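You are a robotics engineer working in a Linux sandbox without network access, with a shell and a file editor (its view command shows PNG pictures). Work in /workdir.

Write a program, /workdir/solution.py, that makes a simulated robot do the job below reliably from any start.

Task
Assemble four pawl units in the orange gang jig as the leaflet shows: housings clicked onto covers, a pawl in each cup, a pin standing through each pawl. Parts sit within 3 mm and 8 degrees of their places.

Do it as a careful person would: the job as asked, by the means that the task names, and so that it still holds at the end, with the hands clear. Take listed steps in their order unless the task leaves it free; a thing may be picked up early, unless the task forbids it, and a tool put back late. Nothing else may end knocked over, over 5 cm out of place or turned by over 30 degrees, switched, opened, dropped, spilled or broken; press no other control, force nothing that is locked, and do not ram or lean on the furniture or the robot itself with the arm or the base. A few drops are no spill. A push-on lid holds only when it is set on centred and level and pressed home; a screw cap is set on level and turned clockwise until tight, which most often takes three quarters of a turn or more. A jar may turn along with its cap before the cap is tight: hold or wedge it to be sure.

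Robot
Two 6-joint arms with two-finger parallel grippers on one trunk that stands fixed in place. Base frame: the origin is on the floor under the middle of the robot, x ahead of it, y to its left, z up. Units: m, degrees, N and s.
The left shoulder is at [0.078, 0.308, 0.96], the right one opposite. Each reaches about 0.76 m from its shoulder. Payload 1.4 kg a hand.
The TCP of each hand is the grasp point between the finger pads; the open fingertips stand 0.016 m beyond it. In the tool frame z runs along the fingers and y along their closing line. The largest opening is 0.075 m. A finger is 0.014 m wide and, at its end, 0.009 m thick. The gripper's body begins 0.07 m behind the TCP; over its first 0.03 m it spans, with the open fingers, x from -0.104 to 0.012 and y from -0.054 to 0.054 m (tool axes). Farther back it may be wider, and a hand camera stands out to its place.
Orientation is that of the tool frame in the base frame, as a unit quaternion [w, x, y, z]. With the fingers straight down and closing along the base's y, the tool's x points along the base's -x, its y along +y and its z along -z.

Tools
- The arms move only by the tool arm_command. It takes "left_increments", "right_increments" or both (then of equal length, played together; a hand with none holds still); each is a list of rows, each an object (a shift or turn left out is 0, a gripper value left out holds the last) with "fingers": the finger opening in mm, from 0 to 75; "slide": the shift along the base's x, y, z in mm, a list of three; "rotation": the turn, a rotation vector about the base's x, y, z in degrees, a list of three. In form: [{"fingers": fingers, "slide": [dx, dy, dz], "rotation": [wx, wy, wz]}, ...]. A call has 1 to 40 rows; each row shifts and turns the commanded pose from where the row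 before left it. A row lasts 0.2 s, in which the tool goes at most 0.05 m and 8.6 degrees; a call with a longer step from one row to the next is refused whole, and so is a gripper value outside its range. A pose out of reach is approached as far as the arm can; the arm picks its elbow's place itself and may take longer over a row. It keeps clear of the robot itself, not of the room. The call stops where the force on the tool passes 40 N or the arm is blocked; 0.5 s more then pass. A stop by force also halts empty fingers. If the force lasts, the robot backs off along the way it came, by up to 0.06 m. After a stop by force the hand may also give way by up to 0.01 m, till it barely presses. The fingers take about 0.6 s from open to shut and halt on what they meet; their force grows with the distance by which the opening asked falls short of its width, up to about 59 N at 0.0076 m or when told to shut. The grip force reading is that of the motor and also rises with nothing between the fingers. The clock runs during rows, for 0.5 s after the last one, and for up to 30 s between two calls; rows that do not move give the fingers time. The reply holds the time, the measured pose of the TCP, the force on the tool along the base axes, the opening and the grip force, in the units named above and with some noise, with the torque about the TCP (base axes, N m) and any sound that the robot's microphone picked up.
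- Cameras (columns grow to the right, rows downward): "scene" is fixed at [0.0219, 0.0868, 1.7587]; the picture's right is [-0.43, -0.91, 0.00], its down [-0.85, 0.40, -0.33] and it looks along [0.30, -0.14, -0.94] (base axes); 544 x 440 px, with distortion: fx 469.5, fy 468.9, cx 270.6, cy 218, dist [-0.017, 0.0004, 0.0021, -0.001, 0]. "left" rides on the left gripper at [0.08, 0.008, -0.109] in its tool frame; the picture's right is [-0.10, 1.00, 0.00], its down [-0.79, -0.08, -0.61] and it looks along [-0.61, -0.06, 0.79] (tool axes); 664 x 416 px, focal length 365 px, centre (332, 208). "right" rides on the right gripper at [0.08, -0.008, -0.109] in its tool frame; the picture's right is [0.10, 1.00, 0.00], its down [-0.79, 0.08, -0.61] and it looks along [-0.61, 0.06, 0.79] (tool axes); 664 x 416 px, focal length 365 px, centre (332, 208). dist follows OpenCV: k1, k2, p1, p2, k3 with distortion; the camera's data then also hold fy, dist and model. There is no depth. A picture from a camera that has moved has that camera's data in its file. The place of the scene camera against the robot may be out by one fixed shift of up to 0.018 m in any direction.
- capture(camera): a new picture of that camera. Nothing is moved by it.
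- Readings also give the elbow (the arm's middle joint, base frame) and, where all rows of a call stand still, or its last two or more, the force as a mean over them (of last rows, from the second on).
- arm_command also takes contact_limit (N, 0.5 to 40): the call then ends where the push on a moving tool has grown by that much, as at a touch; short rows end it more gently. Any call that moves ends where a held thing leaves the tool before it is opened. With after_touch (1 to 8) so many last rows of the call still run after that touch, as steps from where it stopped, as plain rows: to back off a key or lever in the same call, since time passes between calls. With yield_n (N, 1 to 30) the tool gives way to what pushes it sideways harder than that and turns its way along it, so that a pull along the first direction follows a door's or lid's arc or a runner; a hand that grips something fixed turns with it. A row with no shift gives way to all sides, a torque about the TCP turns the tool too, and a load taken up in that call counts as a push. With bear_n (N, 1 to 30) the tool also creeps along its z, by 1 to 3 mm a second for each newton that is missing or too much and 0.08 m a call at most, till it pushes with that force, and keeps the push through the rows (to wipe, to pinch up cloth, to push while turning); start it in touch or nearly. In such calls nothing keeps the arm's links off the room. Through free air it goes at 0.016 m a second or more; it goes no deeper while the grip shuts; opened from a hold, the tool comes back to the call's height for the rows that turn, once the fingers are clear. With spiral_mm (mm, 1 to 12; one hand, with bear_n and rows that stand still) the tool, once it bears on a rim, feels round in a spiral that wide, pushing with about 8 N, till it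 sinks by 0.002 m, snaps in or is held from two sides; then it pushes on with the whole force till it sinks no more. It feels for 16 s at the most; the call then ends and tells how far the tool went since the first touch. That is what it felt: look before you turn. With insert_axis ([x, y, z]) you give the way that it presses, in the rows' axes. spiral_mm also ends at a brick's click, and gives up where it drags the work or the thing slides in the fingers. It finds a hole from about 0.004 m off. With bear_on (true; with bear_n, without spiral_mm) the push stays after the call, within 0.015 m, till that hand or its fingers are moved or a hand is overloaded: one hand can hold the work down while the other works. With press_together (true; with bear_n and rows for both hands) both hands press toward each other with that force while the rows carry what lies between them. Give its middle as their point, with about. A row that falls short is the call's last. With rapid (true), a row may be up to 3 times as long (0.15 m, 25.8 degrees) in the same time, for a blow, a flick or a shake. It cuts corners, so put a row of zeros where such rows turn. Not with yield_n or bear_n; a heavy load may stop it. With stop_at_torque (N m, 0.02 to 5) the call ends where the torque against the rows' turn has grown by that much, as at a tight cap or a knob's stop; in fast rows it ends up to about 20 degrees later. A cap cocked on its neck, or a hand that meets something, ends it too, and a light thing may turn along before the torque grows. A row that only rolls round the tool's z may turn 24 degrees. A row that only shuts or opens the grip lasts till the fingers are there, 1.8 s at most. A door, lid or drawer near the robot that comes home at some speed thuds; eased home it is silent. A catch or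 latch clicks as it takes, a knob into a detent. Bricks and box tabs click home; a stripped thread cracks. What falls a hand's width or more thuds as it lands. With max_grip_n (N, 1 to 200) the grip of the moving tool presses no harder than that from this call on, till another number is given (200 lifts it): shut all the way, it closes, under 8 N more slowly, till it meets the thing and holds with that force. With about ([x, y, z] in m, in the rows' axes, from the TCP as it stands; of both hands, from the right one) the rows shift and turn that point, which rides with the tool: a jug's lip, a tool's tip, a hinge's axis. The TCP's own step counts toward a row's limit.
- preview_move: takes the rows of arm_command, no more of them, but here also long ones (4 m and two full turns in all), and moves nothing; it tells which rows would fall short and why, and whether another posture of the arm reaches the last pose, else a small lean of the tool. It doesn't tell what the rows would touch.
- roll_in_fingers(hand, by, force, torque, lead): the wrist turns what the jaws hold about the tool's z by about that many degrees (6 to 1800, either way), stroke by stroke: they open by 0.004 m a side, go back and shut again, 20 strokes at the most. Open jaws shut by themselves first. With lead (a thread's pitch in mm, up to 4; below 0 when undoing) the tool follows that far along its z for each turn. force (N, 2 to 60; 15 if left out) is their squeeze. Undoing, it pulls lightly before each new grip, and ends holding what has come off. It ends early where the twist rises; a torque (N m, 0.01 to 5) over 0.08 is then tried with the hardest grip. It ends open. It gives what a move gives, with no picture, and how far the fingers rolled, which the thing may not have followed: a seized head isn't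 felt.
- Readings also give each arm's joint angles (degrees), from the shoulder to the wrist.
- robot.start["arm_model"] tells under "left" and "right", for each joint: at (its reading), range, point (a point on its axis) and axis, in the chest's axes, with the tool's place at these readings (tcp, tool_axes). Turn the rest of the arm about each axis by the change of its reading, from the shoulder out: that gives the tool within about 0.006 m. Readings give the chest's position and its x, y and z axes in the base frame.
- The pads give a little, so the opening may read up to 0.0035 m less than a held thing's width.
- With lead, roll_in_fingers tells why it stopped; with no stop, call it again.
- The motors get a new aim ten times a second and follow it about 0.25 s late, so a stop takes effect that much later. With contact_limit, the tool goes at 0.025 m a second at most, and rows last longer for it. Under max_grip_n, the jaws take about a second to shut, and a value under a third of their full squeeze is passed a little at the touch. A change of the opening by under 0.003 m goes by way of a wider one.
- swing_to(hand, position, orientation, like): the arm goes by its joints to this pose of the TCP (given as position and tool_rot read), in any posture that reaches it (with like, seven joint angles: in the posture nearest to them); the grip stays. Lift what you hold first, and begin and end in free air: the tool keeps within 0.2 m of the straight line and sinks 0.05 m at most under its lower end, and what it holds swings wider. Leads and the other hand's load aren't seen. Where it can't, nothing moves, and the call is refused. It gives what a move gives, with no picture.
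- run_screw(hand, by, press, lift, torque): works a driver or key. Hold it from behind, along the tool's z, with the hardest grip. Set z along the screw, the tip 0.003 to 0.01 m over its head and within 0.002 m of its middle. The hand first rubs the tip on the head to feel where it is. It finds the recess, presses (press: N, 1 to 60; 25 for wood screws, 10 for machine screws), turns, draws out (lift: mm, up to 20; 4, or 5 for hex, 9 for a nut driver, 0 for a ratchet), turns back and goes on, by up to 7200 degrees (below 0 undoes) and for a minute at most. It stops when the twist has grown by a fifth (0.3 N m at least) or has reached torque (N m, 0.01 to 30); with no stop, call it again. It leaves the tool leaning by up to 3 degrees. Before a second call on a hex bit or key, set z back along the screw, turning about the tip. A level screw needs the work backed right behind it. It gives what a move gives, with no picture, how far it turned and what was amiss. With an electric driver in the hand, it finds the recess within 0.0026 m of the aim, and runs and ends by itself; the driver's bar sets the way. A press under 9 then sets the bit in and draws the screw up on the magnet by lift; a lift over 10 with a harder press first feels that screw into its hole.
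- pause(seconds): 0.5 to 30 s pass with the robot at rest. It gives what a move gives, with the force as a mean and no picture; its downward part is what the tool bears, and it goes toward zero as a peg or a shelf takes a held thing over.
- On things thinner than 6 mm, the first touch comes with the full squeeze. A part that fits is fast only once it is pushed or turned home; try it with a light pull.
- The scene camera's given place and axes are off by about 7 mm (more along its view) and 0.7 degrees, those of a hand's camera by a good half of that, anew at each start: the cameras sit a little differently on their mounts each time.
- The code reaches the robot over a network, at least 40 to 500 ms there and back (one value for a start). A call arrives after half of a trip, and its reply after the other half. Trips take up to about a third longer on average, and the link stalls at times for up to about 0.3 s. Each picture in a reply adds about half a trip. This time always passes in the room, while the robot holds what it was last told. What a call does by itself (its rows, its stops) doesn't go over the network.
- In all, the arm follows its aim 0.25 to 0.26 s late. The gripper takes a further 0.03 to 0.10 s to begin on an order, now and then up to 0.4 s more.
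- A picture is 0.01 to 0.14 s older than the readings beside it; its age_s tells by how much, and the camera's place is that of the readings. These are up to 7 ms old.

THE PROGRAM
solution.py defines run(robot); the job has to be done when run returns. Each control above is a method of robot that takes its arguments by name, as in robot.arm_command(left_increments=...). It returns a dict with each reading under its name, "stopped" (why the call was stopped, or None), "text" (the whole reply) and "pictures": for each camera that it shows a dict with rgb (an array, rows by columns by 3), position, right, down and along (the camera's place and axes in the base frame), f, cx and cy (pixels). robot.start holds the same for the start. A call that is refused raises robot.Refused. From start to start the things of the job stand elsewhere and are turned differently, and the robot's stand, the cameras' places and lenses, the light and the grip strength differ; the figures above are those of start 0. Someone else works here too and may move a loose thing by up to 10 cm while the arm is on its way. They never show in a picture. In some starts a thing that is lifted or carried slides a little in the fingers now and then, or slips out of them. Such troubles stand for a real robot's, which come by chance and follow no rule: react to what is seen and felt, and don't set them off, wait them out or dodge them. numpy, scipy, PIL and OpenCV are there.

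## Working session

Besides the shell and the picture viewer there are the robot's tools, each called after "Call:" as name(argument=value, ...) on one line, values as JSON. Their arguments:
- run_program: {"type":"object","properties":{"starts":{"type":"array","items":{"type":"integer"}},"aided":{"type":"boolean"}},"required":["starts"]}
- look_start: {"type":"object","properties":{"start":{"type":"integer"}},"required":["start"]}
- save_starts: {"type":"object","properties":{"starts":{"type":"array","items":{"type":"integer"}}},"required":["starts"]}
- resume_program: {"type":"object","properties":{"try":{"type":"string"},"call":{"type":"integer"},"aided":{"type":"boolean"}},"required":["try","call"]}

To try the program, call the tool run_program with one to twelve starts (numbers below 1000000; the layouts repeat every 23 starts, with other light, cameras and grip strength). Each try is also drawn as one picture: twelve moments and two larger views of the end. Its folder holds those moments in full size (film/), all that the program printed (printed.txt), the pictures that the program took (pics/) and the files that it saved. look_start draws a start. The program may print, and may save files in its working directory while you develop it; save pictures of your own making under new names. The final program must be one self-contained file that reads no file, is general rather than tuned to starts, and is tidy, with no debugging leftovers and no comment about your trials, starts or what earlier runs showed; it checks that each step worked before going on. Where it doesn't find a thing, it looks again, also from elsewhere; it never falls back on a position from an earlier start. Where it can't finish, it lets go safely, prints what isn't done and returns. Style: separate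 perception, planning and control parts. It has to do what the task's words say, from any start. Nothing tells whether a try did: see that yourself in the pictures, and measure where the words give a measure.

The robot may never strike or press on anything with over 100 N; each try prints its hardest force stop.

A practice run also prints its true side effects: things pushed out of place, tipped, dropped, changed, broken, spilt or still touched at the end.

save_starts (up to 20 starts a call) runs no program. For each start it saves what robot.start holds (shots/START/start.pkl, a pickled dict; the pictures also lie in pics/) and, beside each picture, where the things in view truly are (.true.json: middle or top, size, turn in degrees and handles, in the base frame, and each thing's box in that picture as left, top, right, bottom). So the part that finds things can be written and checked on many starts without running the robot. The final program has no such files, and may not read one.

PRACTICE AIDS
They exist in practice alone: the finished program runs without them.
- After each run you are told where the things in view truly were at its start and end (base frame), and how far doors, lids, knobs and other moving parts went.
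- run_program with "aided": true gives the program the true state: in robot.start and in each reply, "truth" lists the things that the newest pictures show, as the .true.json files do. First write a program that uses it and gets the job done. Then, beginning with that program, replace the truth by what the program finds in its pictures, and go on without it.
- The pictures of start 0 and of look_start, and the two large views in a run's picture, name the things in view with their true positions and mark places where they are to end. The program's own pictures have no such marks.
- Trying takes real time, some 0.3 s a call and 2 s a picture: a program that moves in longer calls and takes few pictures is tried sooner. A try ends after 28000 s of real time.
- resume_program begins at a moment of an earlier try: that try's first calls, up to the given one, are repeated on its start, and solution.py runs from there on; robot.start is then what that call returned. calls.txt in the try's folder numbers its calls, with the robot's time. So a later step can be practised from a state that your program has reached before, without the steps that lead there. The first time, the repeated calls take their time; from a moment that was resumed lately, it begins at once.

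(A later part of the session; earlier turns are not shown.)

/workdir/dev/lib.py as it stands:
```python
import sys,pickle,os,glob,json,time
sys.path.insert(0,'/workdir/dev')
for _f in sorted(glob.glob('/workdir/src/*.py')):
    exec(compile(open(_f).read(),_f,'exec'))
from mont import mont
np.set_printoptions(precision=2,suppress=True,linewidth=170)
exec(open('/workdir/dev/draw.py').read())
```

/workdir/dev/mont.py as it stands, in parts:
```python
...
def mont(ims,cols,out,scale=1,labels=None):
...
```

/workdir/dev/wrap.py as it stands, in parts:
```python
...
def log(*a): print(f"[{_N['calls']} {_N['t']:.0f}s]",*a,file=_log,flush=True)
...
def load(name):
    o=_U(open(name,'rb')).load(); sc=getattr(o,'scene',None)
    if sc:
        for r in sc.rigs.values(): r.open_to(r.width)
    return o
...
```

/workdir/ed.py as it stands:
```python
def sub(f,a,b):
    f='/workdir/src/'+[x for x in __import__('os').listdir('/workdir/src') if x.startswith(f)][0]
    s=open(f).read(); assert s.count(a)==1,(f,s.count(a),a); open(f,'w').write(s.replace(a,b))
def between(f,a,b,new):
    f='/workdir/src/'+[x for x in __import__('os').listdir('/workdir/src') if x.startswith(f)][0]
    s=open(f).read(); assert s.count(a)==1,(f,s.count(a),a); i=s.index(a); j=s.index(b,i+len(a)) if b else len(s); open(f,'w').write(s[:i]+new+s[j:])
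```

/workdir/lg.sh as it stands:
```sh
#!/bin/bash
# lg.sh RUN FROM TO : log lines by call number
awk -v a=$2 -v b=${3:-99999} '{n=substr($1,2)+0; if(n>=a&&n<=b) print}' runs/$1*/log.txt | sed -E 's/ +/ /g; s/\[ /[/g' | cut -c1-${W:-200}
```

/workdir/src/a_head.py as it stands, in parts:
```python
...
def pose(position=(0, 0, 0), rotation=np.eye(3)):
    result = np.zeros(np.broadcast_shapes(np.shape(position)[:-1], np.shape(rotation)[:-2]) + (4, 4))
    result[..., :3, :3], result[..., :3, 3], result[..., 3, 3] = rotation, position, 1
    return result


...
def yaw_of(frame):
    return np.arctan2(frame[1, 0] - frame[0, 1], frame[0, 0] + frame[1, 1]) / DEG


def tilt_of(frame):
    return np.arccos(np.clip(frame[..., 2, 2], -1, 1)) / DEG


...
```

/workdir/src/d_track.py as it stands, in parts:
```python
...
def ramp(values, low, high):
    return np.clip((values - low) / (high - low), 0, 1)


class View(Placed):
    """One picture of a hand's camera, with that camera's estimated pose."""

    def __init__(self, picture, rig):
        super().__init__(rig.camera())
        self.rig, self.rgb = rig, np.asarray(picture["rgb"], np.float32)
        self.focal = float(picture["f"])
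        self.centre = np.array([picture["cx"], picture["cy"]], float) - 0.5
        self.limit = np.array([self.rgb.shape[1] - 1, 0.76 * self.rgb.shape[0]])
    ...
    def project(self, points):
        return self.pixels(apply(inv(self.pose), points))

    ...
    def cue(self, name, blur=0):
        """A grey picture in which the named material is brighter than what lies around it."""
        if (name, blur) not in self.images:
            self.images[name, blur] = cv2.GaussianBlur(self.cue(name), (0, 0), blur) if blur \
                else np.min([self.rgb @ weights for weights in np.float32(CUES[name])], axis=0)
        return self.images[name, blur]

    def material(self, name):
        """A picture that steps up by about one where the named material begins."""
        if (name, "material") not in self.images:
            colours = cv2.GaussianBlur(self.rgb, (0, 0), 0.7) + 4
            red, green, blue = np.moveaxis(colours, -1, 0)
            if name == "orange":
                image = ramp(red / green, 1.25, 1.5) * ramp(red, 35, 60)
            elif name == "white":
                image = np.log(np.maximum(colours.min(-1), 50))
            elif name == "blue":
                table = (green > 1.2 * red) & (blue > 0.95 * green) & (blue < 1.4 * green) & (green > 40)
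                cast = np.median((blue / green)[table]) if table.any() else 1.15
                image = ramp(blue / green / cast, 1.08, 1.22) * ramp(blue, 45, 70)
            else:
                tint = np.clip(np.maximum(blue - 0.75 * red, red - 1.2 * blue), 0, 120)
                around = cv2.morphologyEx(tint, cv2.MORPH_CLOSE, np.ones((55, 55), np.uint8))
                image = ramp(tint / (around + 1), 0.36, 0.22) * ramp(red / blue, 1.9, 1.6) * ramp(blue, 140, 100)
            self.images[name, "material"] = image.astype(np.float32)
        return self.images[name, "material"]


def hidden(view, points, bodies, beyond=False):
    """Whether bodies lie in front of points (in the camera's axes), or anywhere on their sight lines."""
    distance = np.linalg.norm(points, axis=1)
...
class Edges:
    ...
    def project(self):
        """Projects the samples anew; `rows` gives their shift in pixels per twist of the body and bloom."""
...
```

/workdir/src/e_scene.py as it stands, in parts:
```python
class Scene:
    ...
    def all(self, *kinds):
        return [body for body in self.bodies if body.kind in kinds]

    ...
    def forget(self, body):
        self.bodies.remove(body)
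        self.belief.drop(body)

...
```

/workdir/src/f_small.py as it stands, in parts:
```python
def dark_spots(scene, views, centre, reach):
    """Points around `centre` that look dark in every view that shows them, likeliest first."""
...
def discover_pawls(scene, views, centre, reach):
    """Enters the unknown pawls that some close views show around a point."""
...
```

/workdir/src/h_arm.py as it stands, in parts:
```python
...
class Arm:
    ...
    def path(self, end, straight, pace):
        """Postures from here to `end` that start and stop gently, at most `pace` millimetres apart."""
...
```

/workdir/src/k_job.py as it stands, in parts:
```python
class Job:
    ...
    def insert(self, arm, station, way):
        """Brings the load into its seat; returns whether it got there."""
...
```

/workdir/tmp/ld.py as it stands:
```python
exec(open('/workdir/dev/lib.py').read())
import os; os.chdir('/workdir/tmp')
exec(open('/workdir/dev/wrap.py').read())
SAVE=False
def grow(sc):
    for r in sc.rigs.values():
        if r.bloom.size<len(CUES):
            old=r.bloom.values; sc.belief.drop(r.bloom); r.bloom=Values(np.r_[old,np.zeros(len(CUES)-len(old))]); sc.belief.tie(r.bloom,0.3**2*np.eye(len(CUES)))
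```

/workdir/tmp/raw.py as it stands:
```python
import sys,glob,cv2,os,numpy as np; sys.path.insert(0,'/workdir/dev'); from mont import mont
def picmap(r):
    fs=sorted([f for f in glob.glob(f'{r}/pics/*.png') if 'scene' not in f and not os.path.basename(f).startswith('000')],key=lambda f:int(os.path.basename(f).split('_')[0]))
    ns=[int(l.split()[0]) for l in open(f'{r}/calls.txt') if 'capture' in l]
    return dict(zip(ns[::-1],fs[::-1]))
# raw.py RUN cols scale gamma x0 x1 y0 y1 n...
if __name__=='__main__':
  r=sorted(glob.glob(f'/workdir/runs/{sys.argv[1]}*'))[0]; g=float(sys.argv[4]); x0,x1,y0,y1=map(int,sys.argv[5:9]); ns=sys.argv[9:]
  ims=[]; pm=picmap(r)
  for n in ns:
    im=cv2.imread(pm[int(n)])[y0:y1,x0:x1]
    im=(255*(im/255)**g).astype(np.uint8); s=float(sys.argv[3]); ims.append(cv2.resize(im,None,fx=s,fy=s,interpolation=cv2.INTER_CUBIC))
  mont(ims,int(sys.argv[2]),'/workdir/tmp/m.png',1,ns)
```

```bash
cd /workdir && grep " J \|TEXT" runs/025*/log.txt | cut -c1-220 | head -40; cat runs/025*/printed.txt
```

```text
[617 1052s] J plain fingers dz [-3.5  0.3  0.4 -0.4  0.2  0.1 -2.   1.8] dxy [2.  0.3 0.6 0.1 0.2 0.  1.1 0.4]
[625 1059s] J plain slide dz [ 0.1  0.4 -0.2 -1.2  0.2 -0.1  0.   0. ] dxy [1.8 0.2 0.  0.3 0.3 0.1 0.  0. ]
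[633 1068s] J grip fingers dz [-1.6  0.7 -0.   0.1  0.1 -0.1 -0.  -0.1] dxy [1.7 0.5 0.3 0.2 0.2 0.  0.1 0. ]
[641 1075s] J grip slide dz [-1.  -0.1 -0.  -2.3  0.6  1.2  1.1 -0.2] dxy [0.7 0.  0.1 1.  0.4 0.8 0.7 0.3]
[649 1094s] J zeros fingers dz [ 1.7 -0.1 -0.7  0.1  0.7  0.1  0.2 -0.2] dxy [0.3 0.  0.9 0.1 0.5 0.1 0.3 0.2]
[657 1109s] J zeros slide dz [-0.  -1.9 -0.  -0.1  0.1  0.   0.9  0. ] dxy [0.2 0.9 0.1 0.  0.1 0.  0.2 0. ]
[665 1120s] J contact fingers dz [-0.3  0.1  0.3  0.  -0.   0.   0.8  0.1] dxy [0.4 0.1 0.2 0.2 0.1 0.1 0.3 0.1]
[673 1127s] J contact slide dz [-0.1 -2.2  0.2 -0.1  0.3  0.   0.   0.4] dxy [0.  1.  0.1 0.3 0.1 0.2 0.  0.5]
[681 1137s] J rapid fingers dz [ 0.2 -1.   0.4  0.4  1.2 -0.  -0.1 -0. ] dxy [0.4 0.6 0.6 0.1 1.2 0.2 0.3 0. ]
[689 1145s] J rapid slide dz [ 0.  -0.1  0.  -0.5  0.   0.   0.3  0. ] dxy [0.  0.  0.  0.4 0.1 0.  0.2 0. ]
[697 1155s] J yield fingers dz [ 0.5 -1.1  0.9  0.3  0.  -0.1 -1.   0.4] dxy [1.  1.  0.6 0.2 0.1 0.1 0.9 0. ]
[705 1162s] J yield slide dz [-0.1 -0.1  0.2 -0.1  0.   0.7 -0.1  0. ] dxy [0.1 0.  0.1 0.2 0.1 0.6 0.1 0. ]
[713 1175s] J torque fingers dz [ 0.2 -0.1 -0.1 -1.3  1.4  0.   0.   0. ] dxy [0.2 0.1 0.1 0.9 0.4 0.1 0.  0.1]
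[721 1182s] J torque slide dz [-0.2  0.1 -0.3  0.  -0.2  0.1  0.5 -0.1] dxy [0.1 0.  0.2 0.  0.  0.  0.6 0.1]
```

```bash
cd /workdir && W=200 ./lg.sh 024 314 607 | grep -v "move " | cut -c1-200 | grep -v " look" ; W=150 ./lg.sh 024 453 470 | grep look
```

```text
[323 534s] SEARCHED pawl [587. 151. 10.] ['[592. 213.1 15.9] yaw -50.1 tilt 0.4', '[592. 125.2 15.6] yaw 29.8 tilt 0.1', '[592.1 169.2 15.7] yaw -10.0 tilt 0.2']
[330 558s] SEARCHED pawl [587. 231. 10.] ['[592.1 257.3 15.9] yaw -90.0 tilt 0.6']
[330 558s] GRIP pawl [592.1 125.3 15.5] yaw 29.9 tilt 0.1 left True w 8 tip [-0.1 -0. 6.7] goal [359.4 -61.8 48.8] yaw 0.1 tilt 0.1 lean 16 16
[339 590s] creep True n 1 from [0.2 0.2 3.5] to [-0.4 0.3 -0.2]
[341 592s] GRIPPED w 6.8 [-0.2 -0. 1.6 -0.1 0.1 0.3]
[343 594s] PICKED pawl w 6.8 inhand [0. 0.3 1.8 1. 0.6 -3.5]
[354 609s] creep True n 5 from [-0.2 0.5 7.7] to [-0. 0. -0.1]
[355 609s] DOWN [-0.2 0.7 -0.1] yaw -0.1 tilt 0.8 inhand [-2.1 -0. 21.8] w 6.8
[360 623s] EXAMINED pawl 3 [0.3 0.2 -0.4] yaw 0.6 tilt 1.2 [0.96 190.61] [0 0 0 0]
[360 623s] TRUE hub pawl [365. 37. 51.] 1.0 0 [46. 56.]
[360 623s] GRIP pawl [591.9 169.5 15.6] yaw -10.0 tilt 0.2 left True w 8 tip [0.1 0.1 5.7] goal [463.7 38.4 48.9] yaw -0.1 tilt 0.2 lean 8 8
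[368 648s] creep True n 1 from [0.7 0.1 2.9] to [0.2 0.1 0.6]
[370 650s] GRIPPED w 6.4 [0.6 0. 0. 0. 0. -0.2]
[372 652s] PICKED pawl w 6.4 inhand [0.6 0. -0. 0.2 -0.2 -1. ]
[383 668s] creep False n 5 from [-2.3 0.3 -1. ] to [-0. -1.4 -2. ]
[414 696s] creep True n 30 from [-0.1 -1.4 5.7] to [0. 0.6 0.3]
[415 696s] DOWN [0.1 0.6 -0.2] yaw -0.8 tilt 0.3 inhand [-1.4 0. 23. ] w 6.5
[420 708s] EXAMINED pawl 1 [0.2 -0.6 -0.6] yaw -0.3 tilt 0.4 [0.89 227.51] [0 0 0 0]
[420 708s] TRUE hub pawl [469. 37. 52.] -3.0 0 [47. 57.]
[420 708s] GRIP pawl [591.8 213.5 15.7] yaw -50.1 tilt 0.4 left True w 8 tip [-0.1 -0.1 6.7] goal [359.4 -61.6 49. ] yaw 0.2 tilt 0.2 lean 16 16
[437 735s] creep False n 10 from [2.9 -0.3 7. ] to [1.5 -1. 0.9]
[439 737s] GRIPPED w 6.9 [-1.3 -0. -1.1 -0. -0.6 -0. ]
[441 739s] PICKED pawl w 6.9 inhand [-2.5 -1.1 -1.9 -5.6 1.5 -19.9]
[452 758s] creep True n 5 from [-0.3 0.2 7.4] to [-1. -0.1 -0.4]
[453 758s] DOWN [0.7 -0.5 -0.2] yaw -0.5 tilt 1.0 inhand [3.6 -0.1 25.6] w 6.9
[455 762s] LOSE pawl [355.19 199.97 5.07]
[461 779s] SEARCHED pawl [355. 200. 5.] []
[461 779s] GRIP pawl [591.8 257.6 15.9] yaw -90.2 tilt 0.4 left True w 8 tip [0. 0. 5.7] goal [359.4 -61.5 48.2] yaw 0.2 tilt 0.2 lean 0 0
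[474 805s] creep False n 5 from [3.9 0.1 4.7] to [-1.7 -0.1 0.6]
[476 807s] TROUBLE the fingers closed to 0.0 mm on a pawl
[482 821s] GRIP pawl [592.1 257.6 15.7] yaw -95.3 tilt 0.4 left True w 8 tip [-0.1 -0.1 6.7] goal [359.4 -61.5 49. ] yaw 0.2 tilt 0.2 lean 16 16
[489 839s] creep True n 1 from [-0. 0. 1.2] to [-0.3 -0. -0.2]
[491 841s] GRIPPED w 7.0 [1.4 0. 2.9 0. 0. 0.1]
[493 843s] PICKED pawl w 7.0 inhand [1.2 -0.1 2.7 -0.1 0.2 -0.6]
[505 859s] creep True n 6 from [1.2 0.6 6.9] to [-0.8 -0.1 0.1]
[506 859s] DOWN [0.9 -0.6 0.5] yaw -0.2 tilt 0.3 inhand [0.5 0. 21. ] w 7.0
[508 863s] LOSE pawl [354.82 259.73 5.8 ]
[514 880s] SEARCHED pawl [355. 260. 6.] []
[521 897s] SEARCHED pawl [355. 260. 6.] ['[355.9 260.4 0. ] yaw -149.7 tilt 0.5', '[356.8 200.8 0.1] yaw 179.2 tilt 0.4']
[521 897s] GRIP pawl [356.8 200.8 0.1] yaw 179.2 tilt 0.4 left True w 8 tip [0. 0. 5.7] goal [359.4 -61.5 48.2] yaw 0.2 tilt 0.3 lean 0 0
[529 917s] GRIPPED w 6.9 [0.5 0. 1.1 0. -0.1 0. ]
[531 919s] PICKED pawl w 6.9 inhand [0.4 -0. 1. 0. 0.2 -1.6]
[539 938s] creep True n 2 from [1.1 -1.3 3. ] to [-0.2 0.5 -0.3]
[543 941s] creep True n 3 from [-0.3 0.9 -0.4] to [0.4 -0.2 -1.1]
[550 948s] creep True n 6 from [0.6 -0.2 7.1] to [-0. 0.7 0.5]
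[551 948s] DOWN [-0.3 1.1 0.4] yaw 0.3 tilt 1.0 inhand [-0.5 -0. 22. ] w 6.9
[556 960s] EXAMINED pawl 2 [-0.3 0.3 -0.7] yaw 1.4 tilt 0.6 [0.81 213.43] [0 0 0 0]
[556 960s] TRUE hub pawl [364. -63. 51.] 1.0 0 [46. 56.]
[556 960s] GRIP pawl [355.8 260.4 0.1] yaw -149.9 tilt 0.6 left True w 8 tip [-0. -0.1 5.7] goal [463.4 -61.6 48.1] yaw -0.3 tilt 0.3 lean 7 8
[572 982s] creep True n 9 from [-0.9 1. 1.5] to [0.2 -0.6 -0.5]
[574 984s] GRIPPED w 6.5 [-0.8 0. 0.3 0.1 0.3 -0.3]
[576 987s] PICKED pawl w 6.5 inhand [-0.7 -0.1 0.4 -0.4 0.5 2.3]
[600 1018s] creep True n 19 from [0.5 0. 7.1] to [-0.4 0.4 0.6]
[601 1018s] DOWN [-0.3 0.9 0.4] yaw -0.1 tilt 2.6 inhand [-1.3 -0.6 22.3] w 6.6
[607 1035s] EXAMINED pawl 0 [-0.7 0.1 -0.4] yaw -0.2 tilt 0.4 [0.96 225.55] [0 0 0 0]
[607 1035s] TRUE hub pawl [467. -64. 51.] 2.0 0 [46. 56.]
[607 1035s] GRIP pin [590.9 -182.7 7.4] yaw -0.1 tilt 0.2 right True w 5 tip [0.1 0.5 20. ] goal [359.4 38.1 41.1] yaw -104.9 tilt 0.3 lean 8 8
[453 758s] look left 0.2s shift [0.83 0.21] paw0.97/88 jig0.73/366
[457 768s] look left 0.2s shift [0.78 0.2 ] han0.83/712 hou0.90/144 jig0.66/429
[459 772s] look left 0.2s shift [0.08 0.13] han0.86/712 str0.92/237
[461 779s] look left 0.3s shift [1.02 0.14] han0.81/712 hou0.86/99 hou0.62/207 jig0.54/513 str0.91/255
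[465 794s] look left 0.2s shift [1.77 0.07] han0.00/724 str0.88/447 paw0.86/111
[467 797s] look left 0.2s shift [1.48 0.21] han0.69/757 str0.88/445 paw0.87/94
[469 799s] look left 0.2s shift [0.68 0.17] han0.67/757 str0.89/457 paw0.90/84
```

```bash
cd /workdir && python3 tmp/raw.py 024 3 0.8 0.8 0 664 0 330 457 459 461 510 512 514 516 518 521
```

```text
(no output)
```

View /workdir/tmp/m.png

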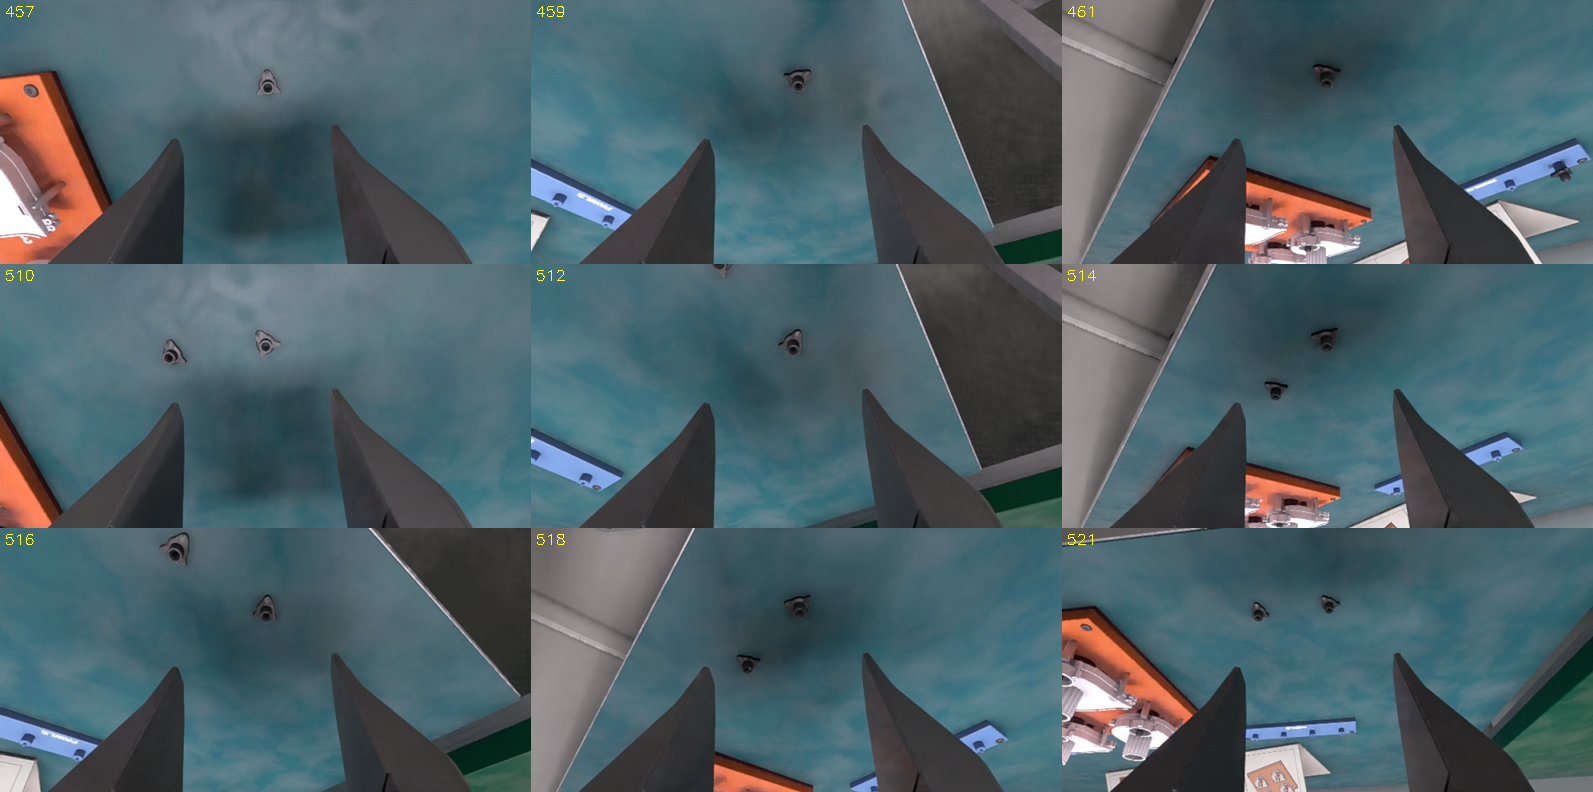

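```bash
cd /workdir && cat > tmp/v5.py <<'E'
exec(open('/workdir/tmp/ld.py').read())
ims=[]
for ck,sl,pl in ((478,slice(-7,-4),(355,200,5)),(556,slice(-15,-12),(355,260,6))):
  J=load(f'/workdir/runs/024_start12/ck{ck}.pkl'); sc=J.scene; print(len(sc.views),[v.pose[:3,3].round() for v in sc.views])
  vs=sc.views[sl]
  for v in vs:
    c=v.project(np.array(pl,float)).astype(int); print(c)
    cr=lambda im:cv2.resize(im[max(0,c[1]-50):c[1]+50,c[0]-50:c[0]+50],(300,300),interpolation=cv2.INTER_NEAREST)
    ims+=[cr(v.rgb[:,:,::-1].astype(np.uint8)),cr(cv2.cvtColor((255*v.material('grey')).astype(np.uint8),8)),cr(cv2.cvtColor(np.clip(128+3*v.cue('grey'),0,255).astype(np.uint8),8))]
    print(v.rgb[c[1]-30,c[0]],v.rgb[c[1]-10,c[0]],v.rgb[c[1],c[0]],v.rgb[c[1],c[0]+30])
  print(list(itertools.islice(dark_spots(sc,vs,np.array(pl,float),110),5)))
mont(ims,6,'/workdir/tmp/m.png',0.85,['']*len(ims))
E
python3 tmp/v5.py
```

```text
16 [array([376.,  45., 197.]), array([484., 236., 147.]), array([484., 236., 128.]), array([486., 236., 124.]), array([484., 235., 118.]), array([484., 235., 152.]), array([414., 291., 137.]), array([413., 291., 116.]), array([413., 291., 108.]), array([316., 207., 185.]), array([302., 117., 164.]), array([273., 292., 144.]), array([600., 178., 182.]), array([600., 178., 153.]), array([601., 178., 149.]), array([597., 177., 146.])]
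[332 104]
[ 96. 111. 122.] [104. 100. 106.] [101. 100. 104.] [ 84. 101. 111.]
[335  99]
[46. 71. 80.] [16. 16. 19.] [15. 15. 18.] [56. 74. 82.]
[325  96]
[32. 47. 51.] [29. 27. 29.] [11. 10. 11.] [29. 45. 52.]
[array([357., 200.,   3.])]
16 [array([300., 179., 163.]), array([273., 351., 143.]), array([280., 195., 164.]), array([290., 334., 163.]), array([188., 269., 193.]), array([292., 153., 160.]), array([293., 156., 140.]), array([292., 156., 130.]), array([290., 156., 158.]), array([424., -13., 205.]), array([425., -15., 186.]), array([424., -13., 183.]), array([425., -14., 183.]), array([424., -13., 176.]), array([424., -14., 205.]), array([274., -57., 201.])]
[328  97]
[28. 47. 53.] [45. 43. 46.] [13. 12. 13.] [29. 51. 57.]
[332 104]
[46. 70. 78.] [58. 55. 58.] [46. 44. 47.] [41. 60. 66.]
[333 101]
[34. 57. 64.] [54. 52. 55.] [34. 34. 35.] [25. 44. 50.]
[array([357., 202.,   4.]), array([353., 204.,  12.])]
```

View /workdir/tmp/m.png

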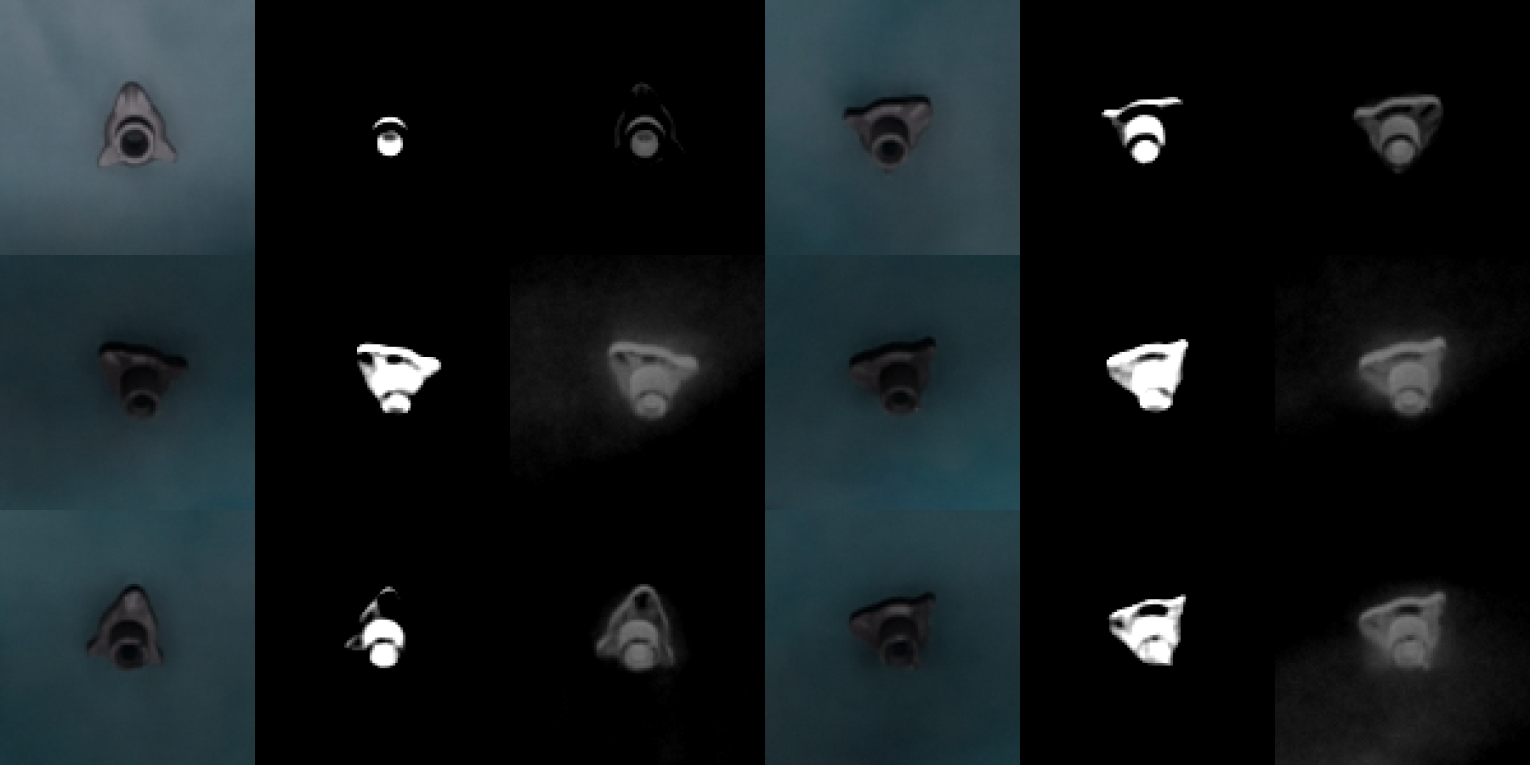

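```bash
cd /workdir && cat ed.py && cat > tmp/e5.py <<'E'
import sys; sys.path.insert(0,'/workdir'); from ed import *
between('d','''            else:
                tint = np.clip(''','''            self.images[name, "material"]''','''            else:
                tint = np.clip(np.maximum(blue - 0.75 * red, red - 1.2 * blue), 0, 120)
                teal = np.log(green / red)
                teal -= np.median(teal[~self.clear])
                table = surroundings(teal)
                image = np.maximum(ramp(tint / (surroundings(tint) + 1), 0.36, 0.22),
                                   ramp(table, 0.08, 0.14) * ramp(teal / np.maximum(table, 0.1), 0.45, 0.25))
                image *= ramp(red / blue, 1.9, 1.6) * ramp(blue, 150, 115)
''')
sub('d','''class View(Placed):''','''def surroundings(image):
    """An image with its small dark spots filled in."""
    return cv2.morphologyEx(image, cv2.MORPH_CLOSE, np.ones((55, 55), np.uint8))


class View(Placed):''')
E
python3 tmp/e5.py; sed -n '/def material/,/return self.images/p' src/d_track.py
cat > tmp/v6.py <<'E'
exec(open('/workdir/tmp/ld.py').read())
ims=[]
for ck,sl,pl in ((478,slice(-7,-4),(355,200,5)),(556,slice(0,3),(355,260,6)),(360,slice(0,3),(587,151,10))):
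  J=load(f'/workdir/runs/024_start12/ck{ck}.pkl'); sc=J.scene
  vs=sc.views[sl]
  for p in sc.all('pawl'): sc.forget(p)
  for v in vs:
    ims+=[v.rgb[:330,:,::-1].astype(np.uint8),cv2.cvtColor((255*v.material('grey')*(0.4+0.6*v.clear))[:330].astype(np.uint8),8)]
  print(list(itertools.islice(dark_spots(sc,vs,np.array(pl,float),110),8)))
  print([(p.pose[:3,3].round(1),round(yaw_of(p.pose)),round(float(tilt_of(p.pose)))) for p in discover_pawls(sc,vs,np.array(pl,float),110)])
mont(ims,4,'/workdir/tmp/m.png',0.58,['']*len(ims))
E
python3 tmp/v6.py
```

```text
def sub(f,a,b):
    f='/workdir/src/'+[x for x in __import__('os').listdir('/workdir/src') if x.startswith(f)][0]
    s=open(f).read(); assert s.count(a)==1,(f,s.count(a),a); open(f,'w').write(s.replace(a,b))
def between(f,a,b,new):
    f='/workdir/src/'+[x for x in __import__('os').listdir('/workdir/src') if x.startswith(f)][0]
    s=open(f).read(); assert s.count(a)==1,(f,s.count(a),a); i=s.index(a); j=s.index(b,i+len(a)) if b else len(s); open(f,'w').write(s[:i]+new+s[j:])
    def material(self, name):
        """A picture that steps up by about one where the named material begins."""
        if (name, "material") not in self.images:
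            colours = cv2.GaussianBlur(self.rgb, (0, 0), 0.7) + 4
            red, green, blue = np.moveaxis(colours, -1, 0)
            if name == "orange":
                image = ramp(red / green, 1.25, 1.5) * ramp(red, 35, 60)
            elif name == "white":
                image = np.log(np.maximum(colours.min(-1), 50))
            elif name == "blue":
                table = (green > 1.2 * red) & (blue > 0.95 * green) & (blue < 1.4 * green) & (green > 40)
                cast = np.median((blue / green)[table]) if table.any() else 1.15
                image = ramp(blue / green / cast, 1.08, 1.22) * ramp(blue, 45, 70)
            else:
                tint = np.clip(np.maximum(blue - 0.75 * red, red - 1.2 * blue), 0, 120)
                teal = np.log(green / red)
                teal -= np.median(teal[~self.clear])
                table = surroundings(teal)
                image = np.maximum(ramp(tint / (surroundings(tint) + 1), 0.36, 0.22),
                                   ramp(table, 0.08, 0.14) * ramp(teal / np.maximum(table, 0.1), 0.45, 0.25))
                image *= ramp(red / blue, 1.9, 1.6) * ramp(blue, 150, 115)
            self.images[name, "material"] = image.astype(np.float32)
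        return self.images[name, "material"]
[array([357., 200.,   3.]), array([353., 202.,  11.]), array([285., 198.,   3.]), array([363., 206.,  -1.])]
[(array([356.8, 200.6,   0.1]), 179, 0)]
[array([355., 260.,   4.]), array([357., 200.,   4.]), array([355., 204.,  12.]), array([351., 258.,  12.]), array([363., 258.,   0.]), array([285., 258.,   4.]), array([363., 194.,   0.]), array([357., 268.,   0.])]
[(array([355.9, 260.3,   0.1]), -150, 1), (array([356.6, 200.8,   0.1]), 180, 2)]
[array([589., 213.,  20.]), array([591., 125.,  20.]), array([591., 169.,  20.]), array([595., 215.,  12.]), array([597., 125.,  12.]), array([589., 257.,  20.]), array([595., 171.,  12.]), array([599., 223.,   8.])]
[(array([591.8, 213.5,  15.8]), -50, 0), (array([591.8, 125.5,  15.5]), 30, 0), (array([592. , 169.5,  15.5]), -10, 0), (array([592.6, 258.1,  15.1]), -90, 0)]
```

View /workdir/tmp/m.png

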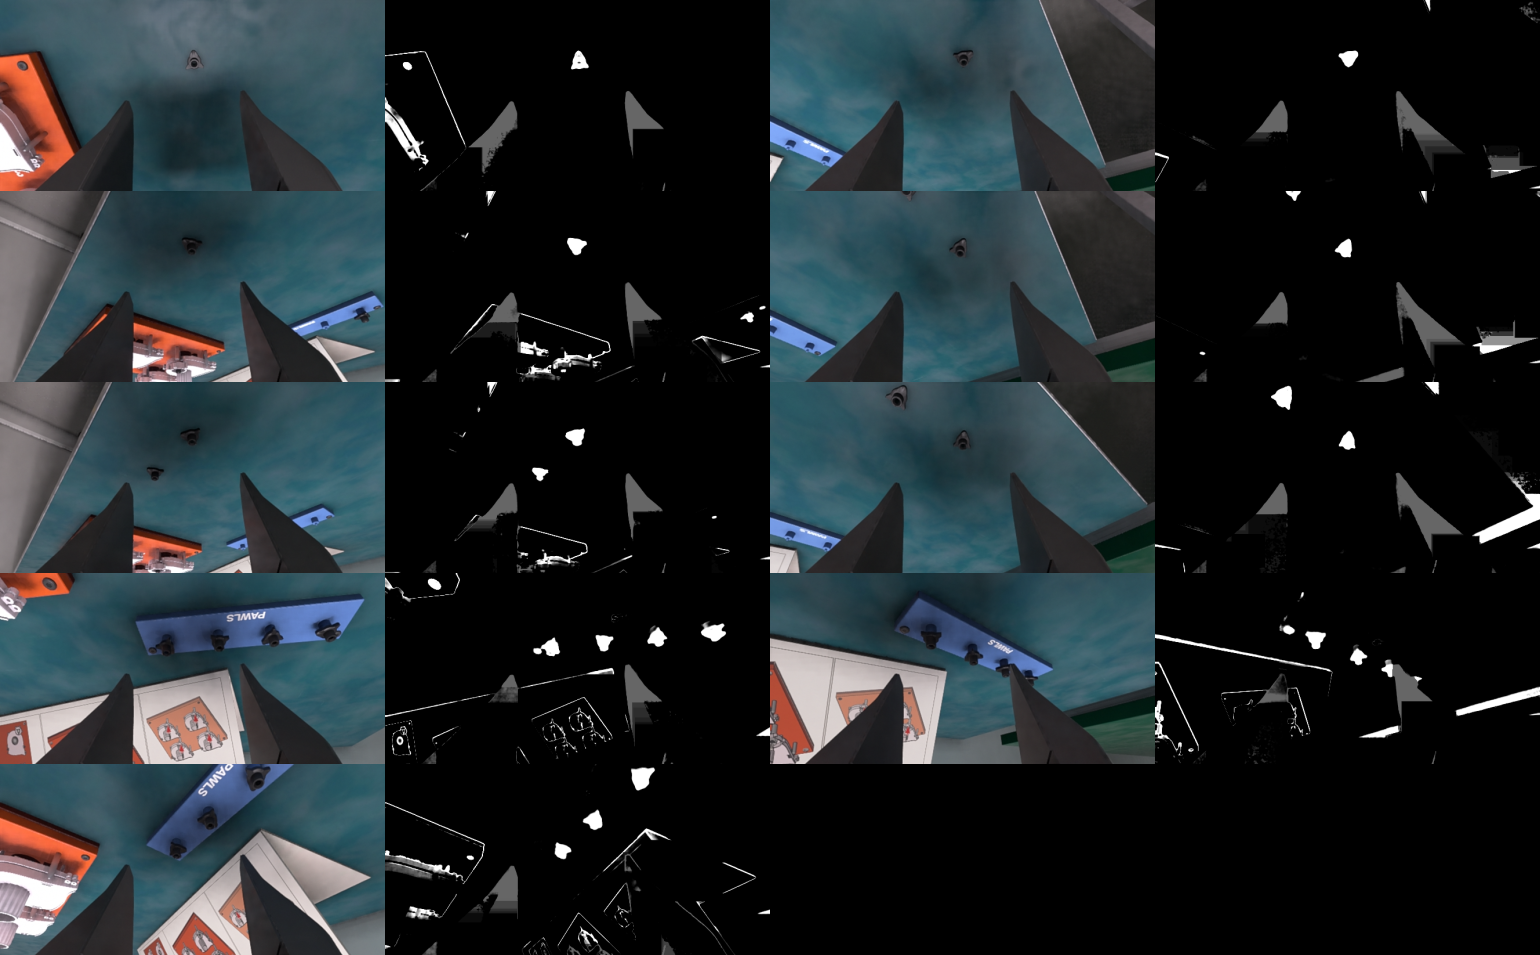

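```bash
cd /workdir && W=190 ./lg.sh 024 420 441; W=190 ./lg.sh 024 461 476; W=190 ./lg.sh 024 372 384 | grep move
```

```text
[420 708s] look left 0.6s shift [0.73 0.24] han0.84/712 hou0.86/116 hou0.71/1223 hou0.80/1003 jig0.70/589 str0.92/339 rac0.90/360
[420 708s] EXAMINED pawl 1 [0.2 -0.6 -0.6] yaw -0.3 tilt 0.4 [0.89 227.51] [0 0 0 0]
[420 708s] TRUE hub pawl [469. 37. 52.] -3.0 0 [47. 57.]
[420 708s] GRIP pawl [591.8 213.5 15.7] yaw -50.1 tilt 0.4 left True w 8 tip [-0.1 -0.1 6.7] goal [359.4 -61.6 49. ] yaw 0.2 tilt 0.2 lean 16 16
[421 719s] move l [587. 213.8 90. ] by 215.7 err [-0.88 0.74 -3.99] rot [-0.03 0.14 0.2 ] F [1.1, -0.5, 0.7] w 75.0
[422 720s] move l [587. 213.8 71.1] by 14.9 err [-0.04 0.43 -3.09] rot [-0.07 0.13 -0.1 ] F [10.0, -1.9, -0.1] w 51.1
[423 720s] look left 0.3s shift [0.44 0.34] han0.03/716 str0.89/994 paw0.92/117 paw0.95/133
[424 723s] move l [587. 213.8 49.1] by 18.0 err [-0.83 0.49 -1.84] rot [-0.05 0.43 -0.13] F [-7.2, 1.0, -0.8] w 15.7
[425 723s] look left 0.2s shift [0.8 0.09] han0.69/754 str0.90/972 paw0.90/123 paw0.96/138
[426 725s] move l [587. 213.8 40.6] by 7.2 err [2.21 0.35 5.1 ] rot [-0.02 -0.52 0.08] F [3.2, 0.3, 0.1] w 15.7
[427 725s] look left 0.2s shift [0.96 0.11] han0.69/754 str0.90/1014 paw0.94/125 paw0.97/141
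[437 735s] creep False n 10 from [2.9 -0.3 7. ] to [1.5 -1. 0.9]
[438 735s] look left 0.3s shift [0.61 0.09] han0.68/754 str0.90/1010 paw0.91/114 paw0.98/141
[439 737s] GRIPPED w 6.9 [-1.3 -0. -1.1 -0. -0.6 -0. ]
[440 739s] move l [587.8 213.8 72.2] by 32.0 err [-0.58 0.23 -1.14] rot [0.1 0.37 0.09] F [-7.2, 0.9, -1.1] w 6.9
[441 739s] look left 0.9s shift [2.08 0.07] paw0.91/91 str0.90/1032 paw0.96/124
[441 739s] PICKED pawl w 6.9 inhand [-2.5 -1.1 -1.9 -5.6 1.5 -19.9]
[461 779s] look left 0.3s shift [1.02 0.14] han0.81/712 hou0.86/99 hou0.62/207 jig0.54/513 str0.91/255
[461 779s] SEARCHED pawl [355. 200. 5.] []
[461 779s] GRIP pawl [591.8 257.6 15.9] yaw -90.2 tilt 0.4 left True w 8 tip [0. 0. 5.7] goal [359.4 -61.5 48.2] yaw 0.2 tilt 0.2 lean 0 0
[462 785s] move l [343.5 205.2 90. ] by 17.2 err [-1.71 0.68 -1.89] rot [0.19 0.37 -0.23] F [0.6, 0.0, -0.9] w 75.1
[463 792s] move l [591.6 257.5 90. ] by 255.1 err [-2.19 -0.57 -4.44] rot [-0.32 0.47 -0.37] F [3.2, -0.9, 0.6] w 75.1
[464 794s] move l [591.6 257.5 70.8] by 14.9 err [0.37 0.62 4. ] rot [0.16 0.01 0.17] F [-3.9, -0.2, 0.0] w 39.1
[465 794s] look left 0.2s shift [1.77 0.07] han0.00/724 str0.88/447 paw0.86/111
[466 797s] move l [591.7 257.5 48.8] by 27.6 err [0.4 0.22 -2.37] rot [0.05 0.35 0.02] F [-3.4, 1.3, -0.7] w 14.9
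[467 797s] look left 0.2s shift [1.48 0.21] han0.69/757 str0.88/445 paw0.87/94
[468 799s] move l [591.7 257.5 40.3] by 7.4 err [3.51 0.12 2.68] rot [0.06 -0.56 0.07] F [3.3, 0.3, 0.4] w 15.0
[469 799s] look left 0.2s shift [0.68 0.17] han0.67/757 str0.89/457 paw0.90/84
[474 805s] creep False n 5 from [3.9 0.1 4.7] to [-1.7 -0.1 0.6]
[475 805s] look left 0.2s shift [1.84 0.19] han0.64/757 str0.86/471 paw0.79/86
[476 807s] TROUBLE the fingers closed to 0.0 mm on a pawl
[373 655s] move l [590. 168.7 115. ] by 46.3 err [-1.41 0.64 -6.44] rot [0.23 0.71 0.3 ] F [-0.5, 0.6, -1.3] w 6.4
[374 657s] move l [463. 36.8 115. ] by 182.7 err [-0.7 -0.65 4.23] rot [-0.42 -0.43 -0.24] F [1.3, -2.3, 0.2] w 6.4
[375 659s] move l [463. 36.8 100.7] by 18.6 err [0.42 0.79 2.8 ] rot [-0.33 -0.31 0.31] F [-0.4, -1.2, 0.1] w 6.4
[377 662s] move l [462.9 36.9 80.1] by 22.9 err [-2.1 0.3 -1.43] rot [0.16 0.15 -0.05] F [0.9, 0.0, 0.1] w 6.4
```

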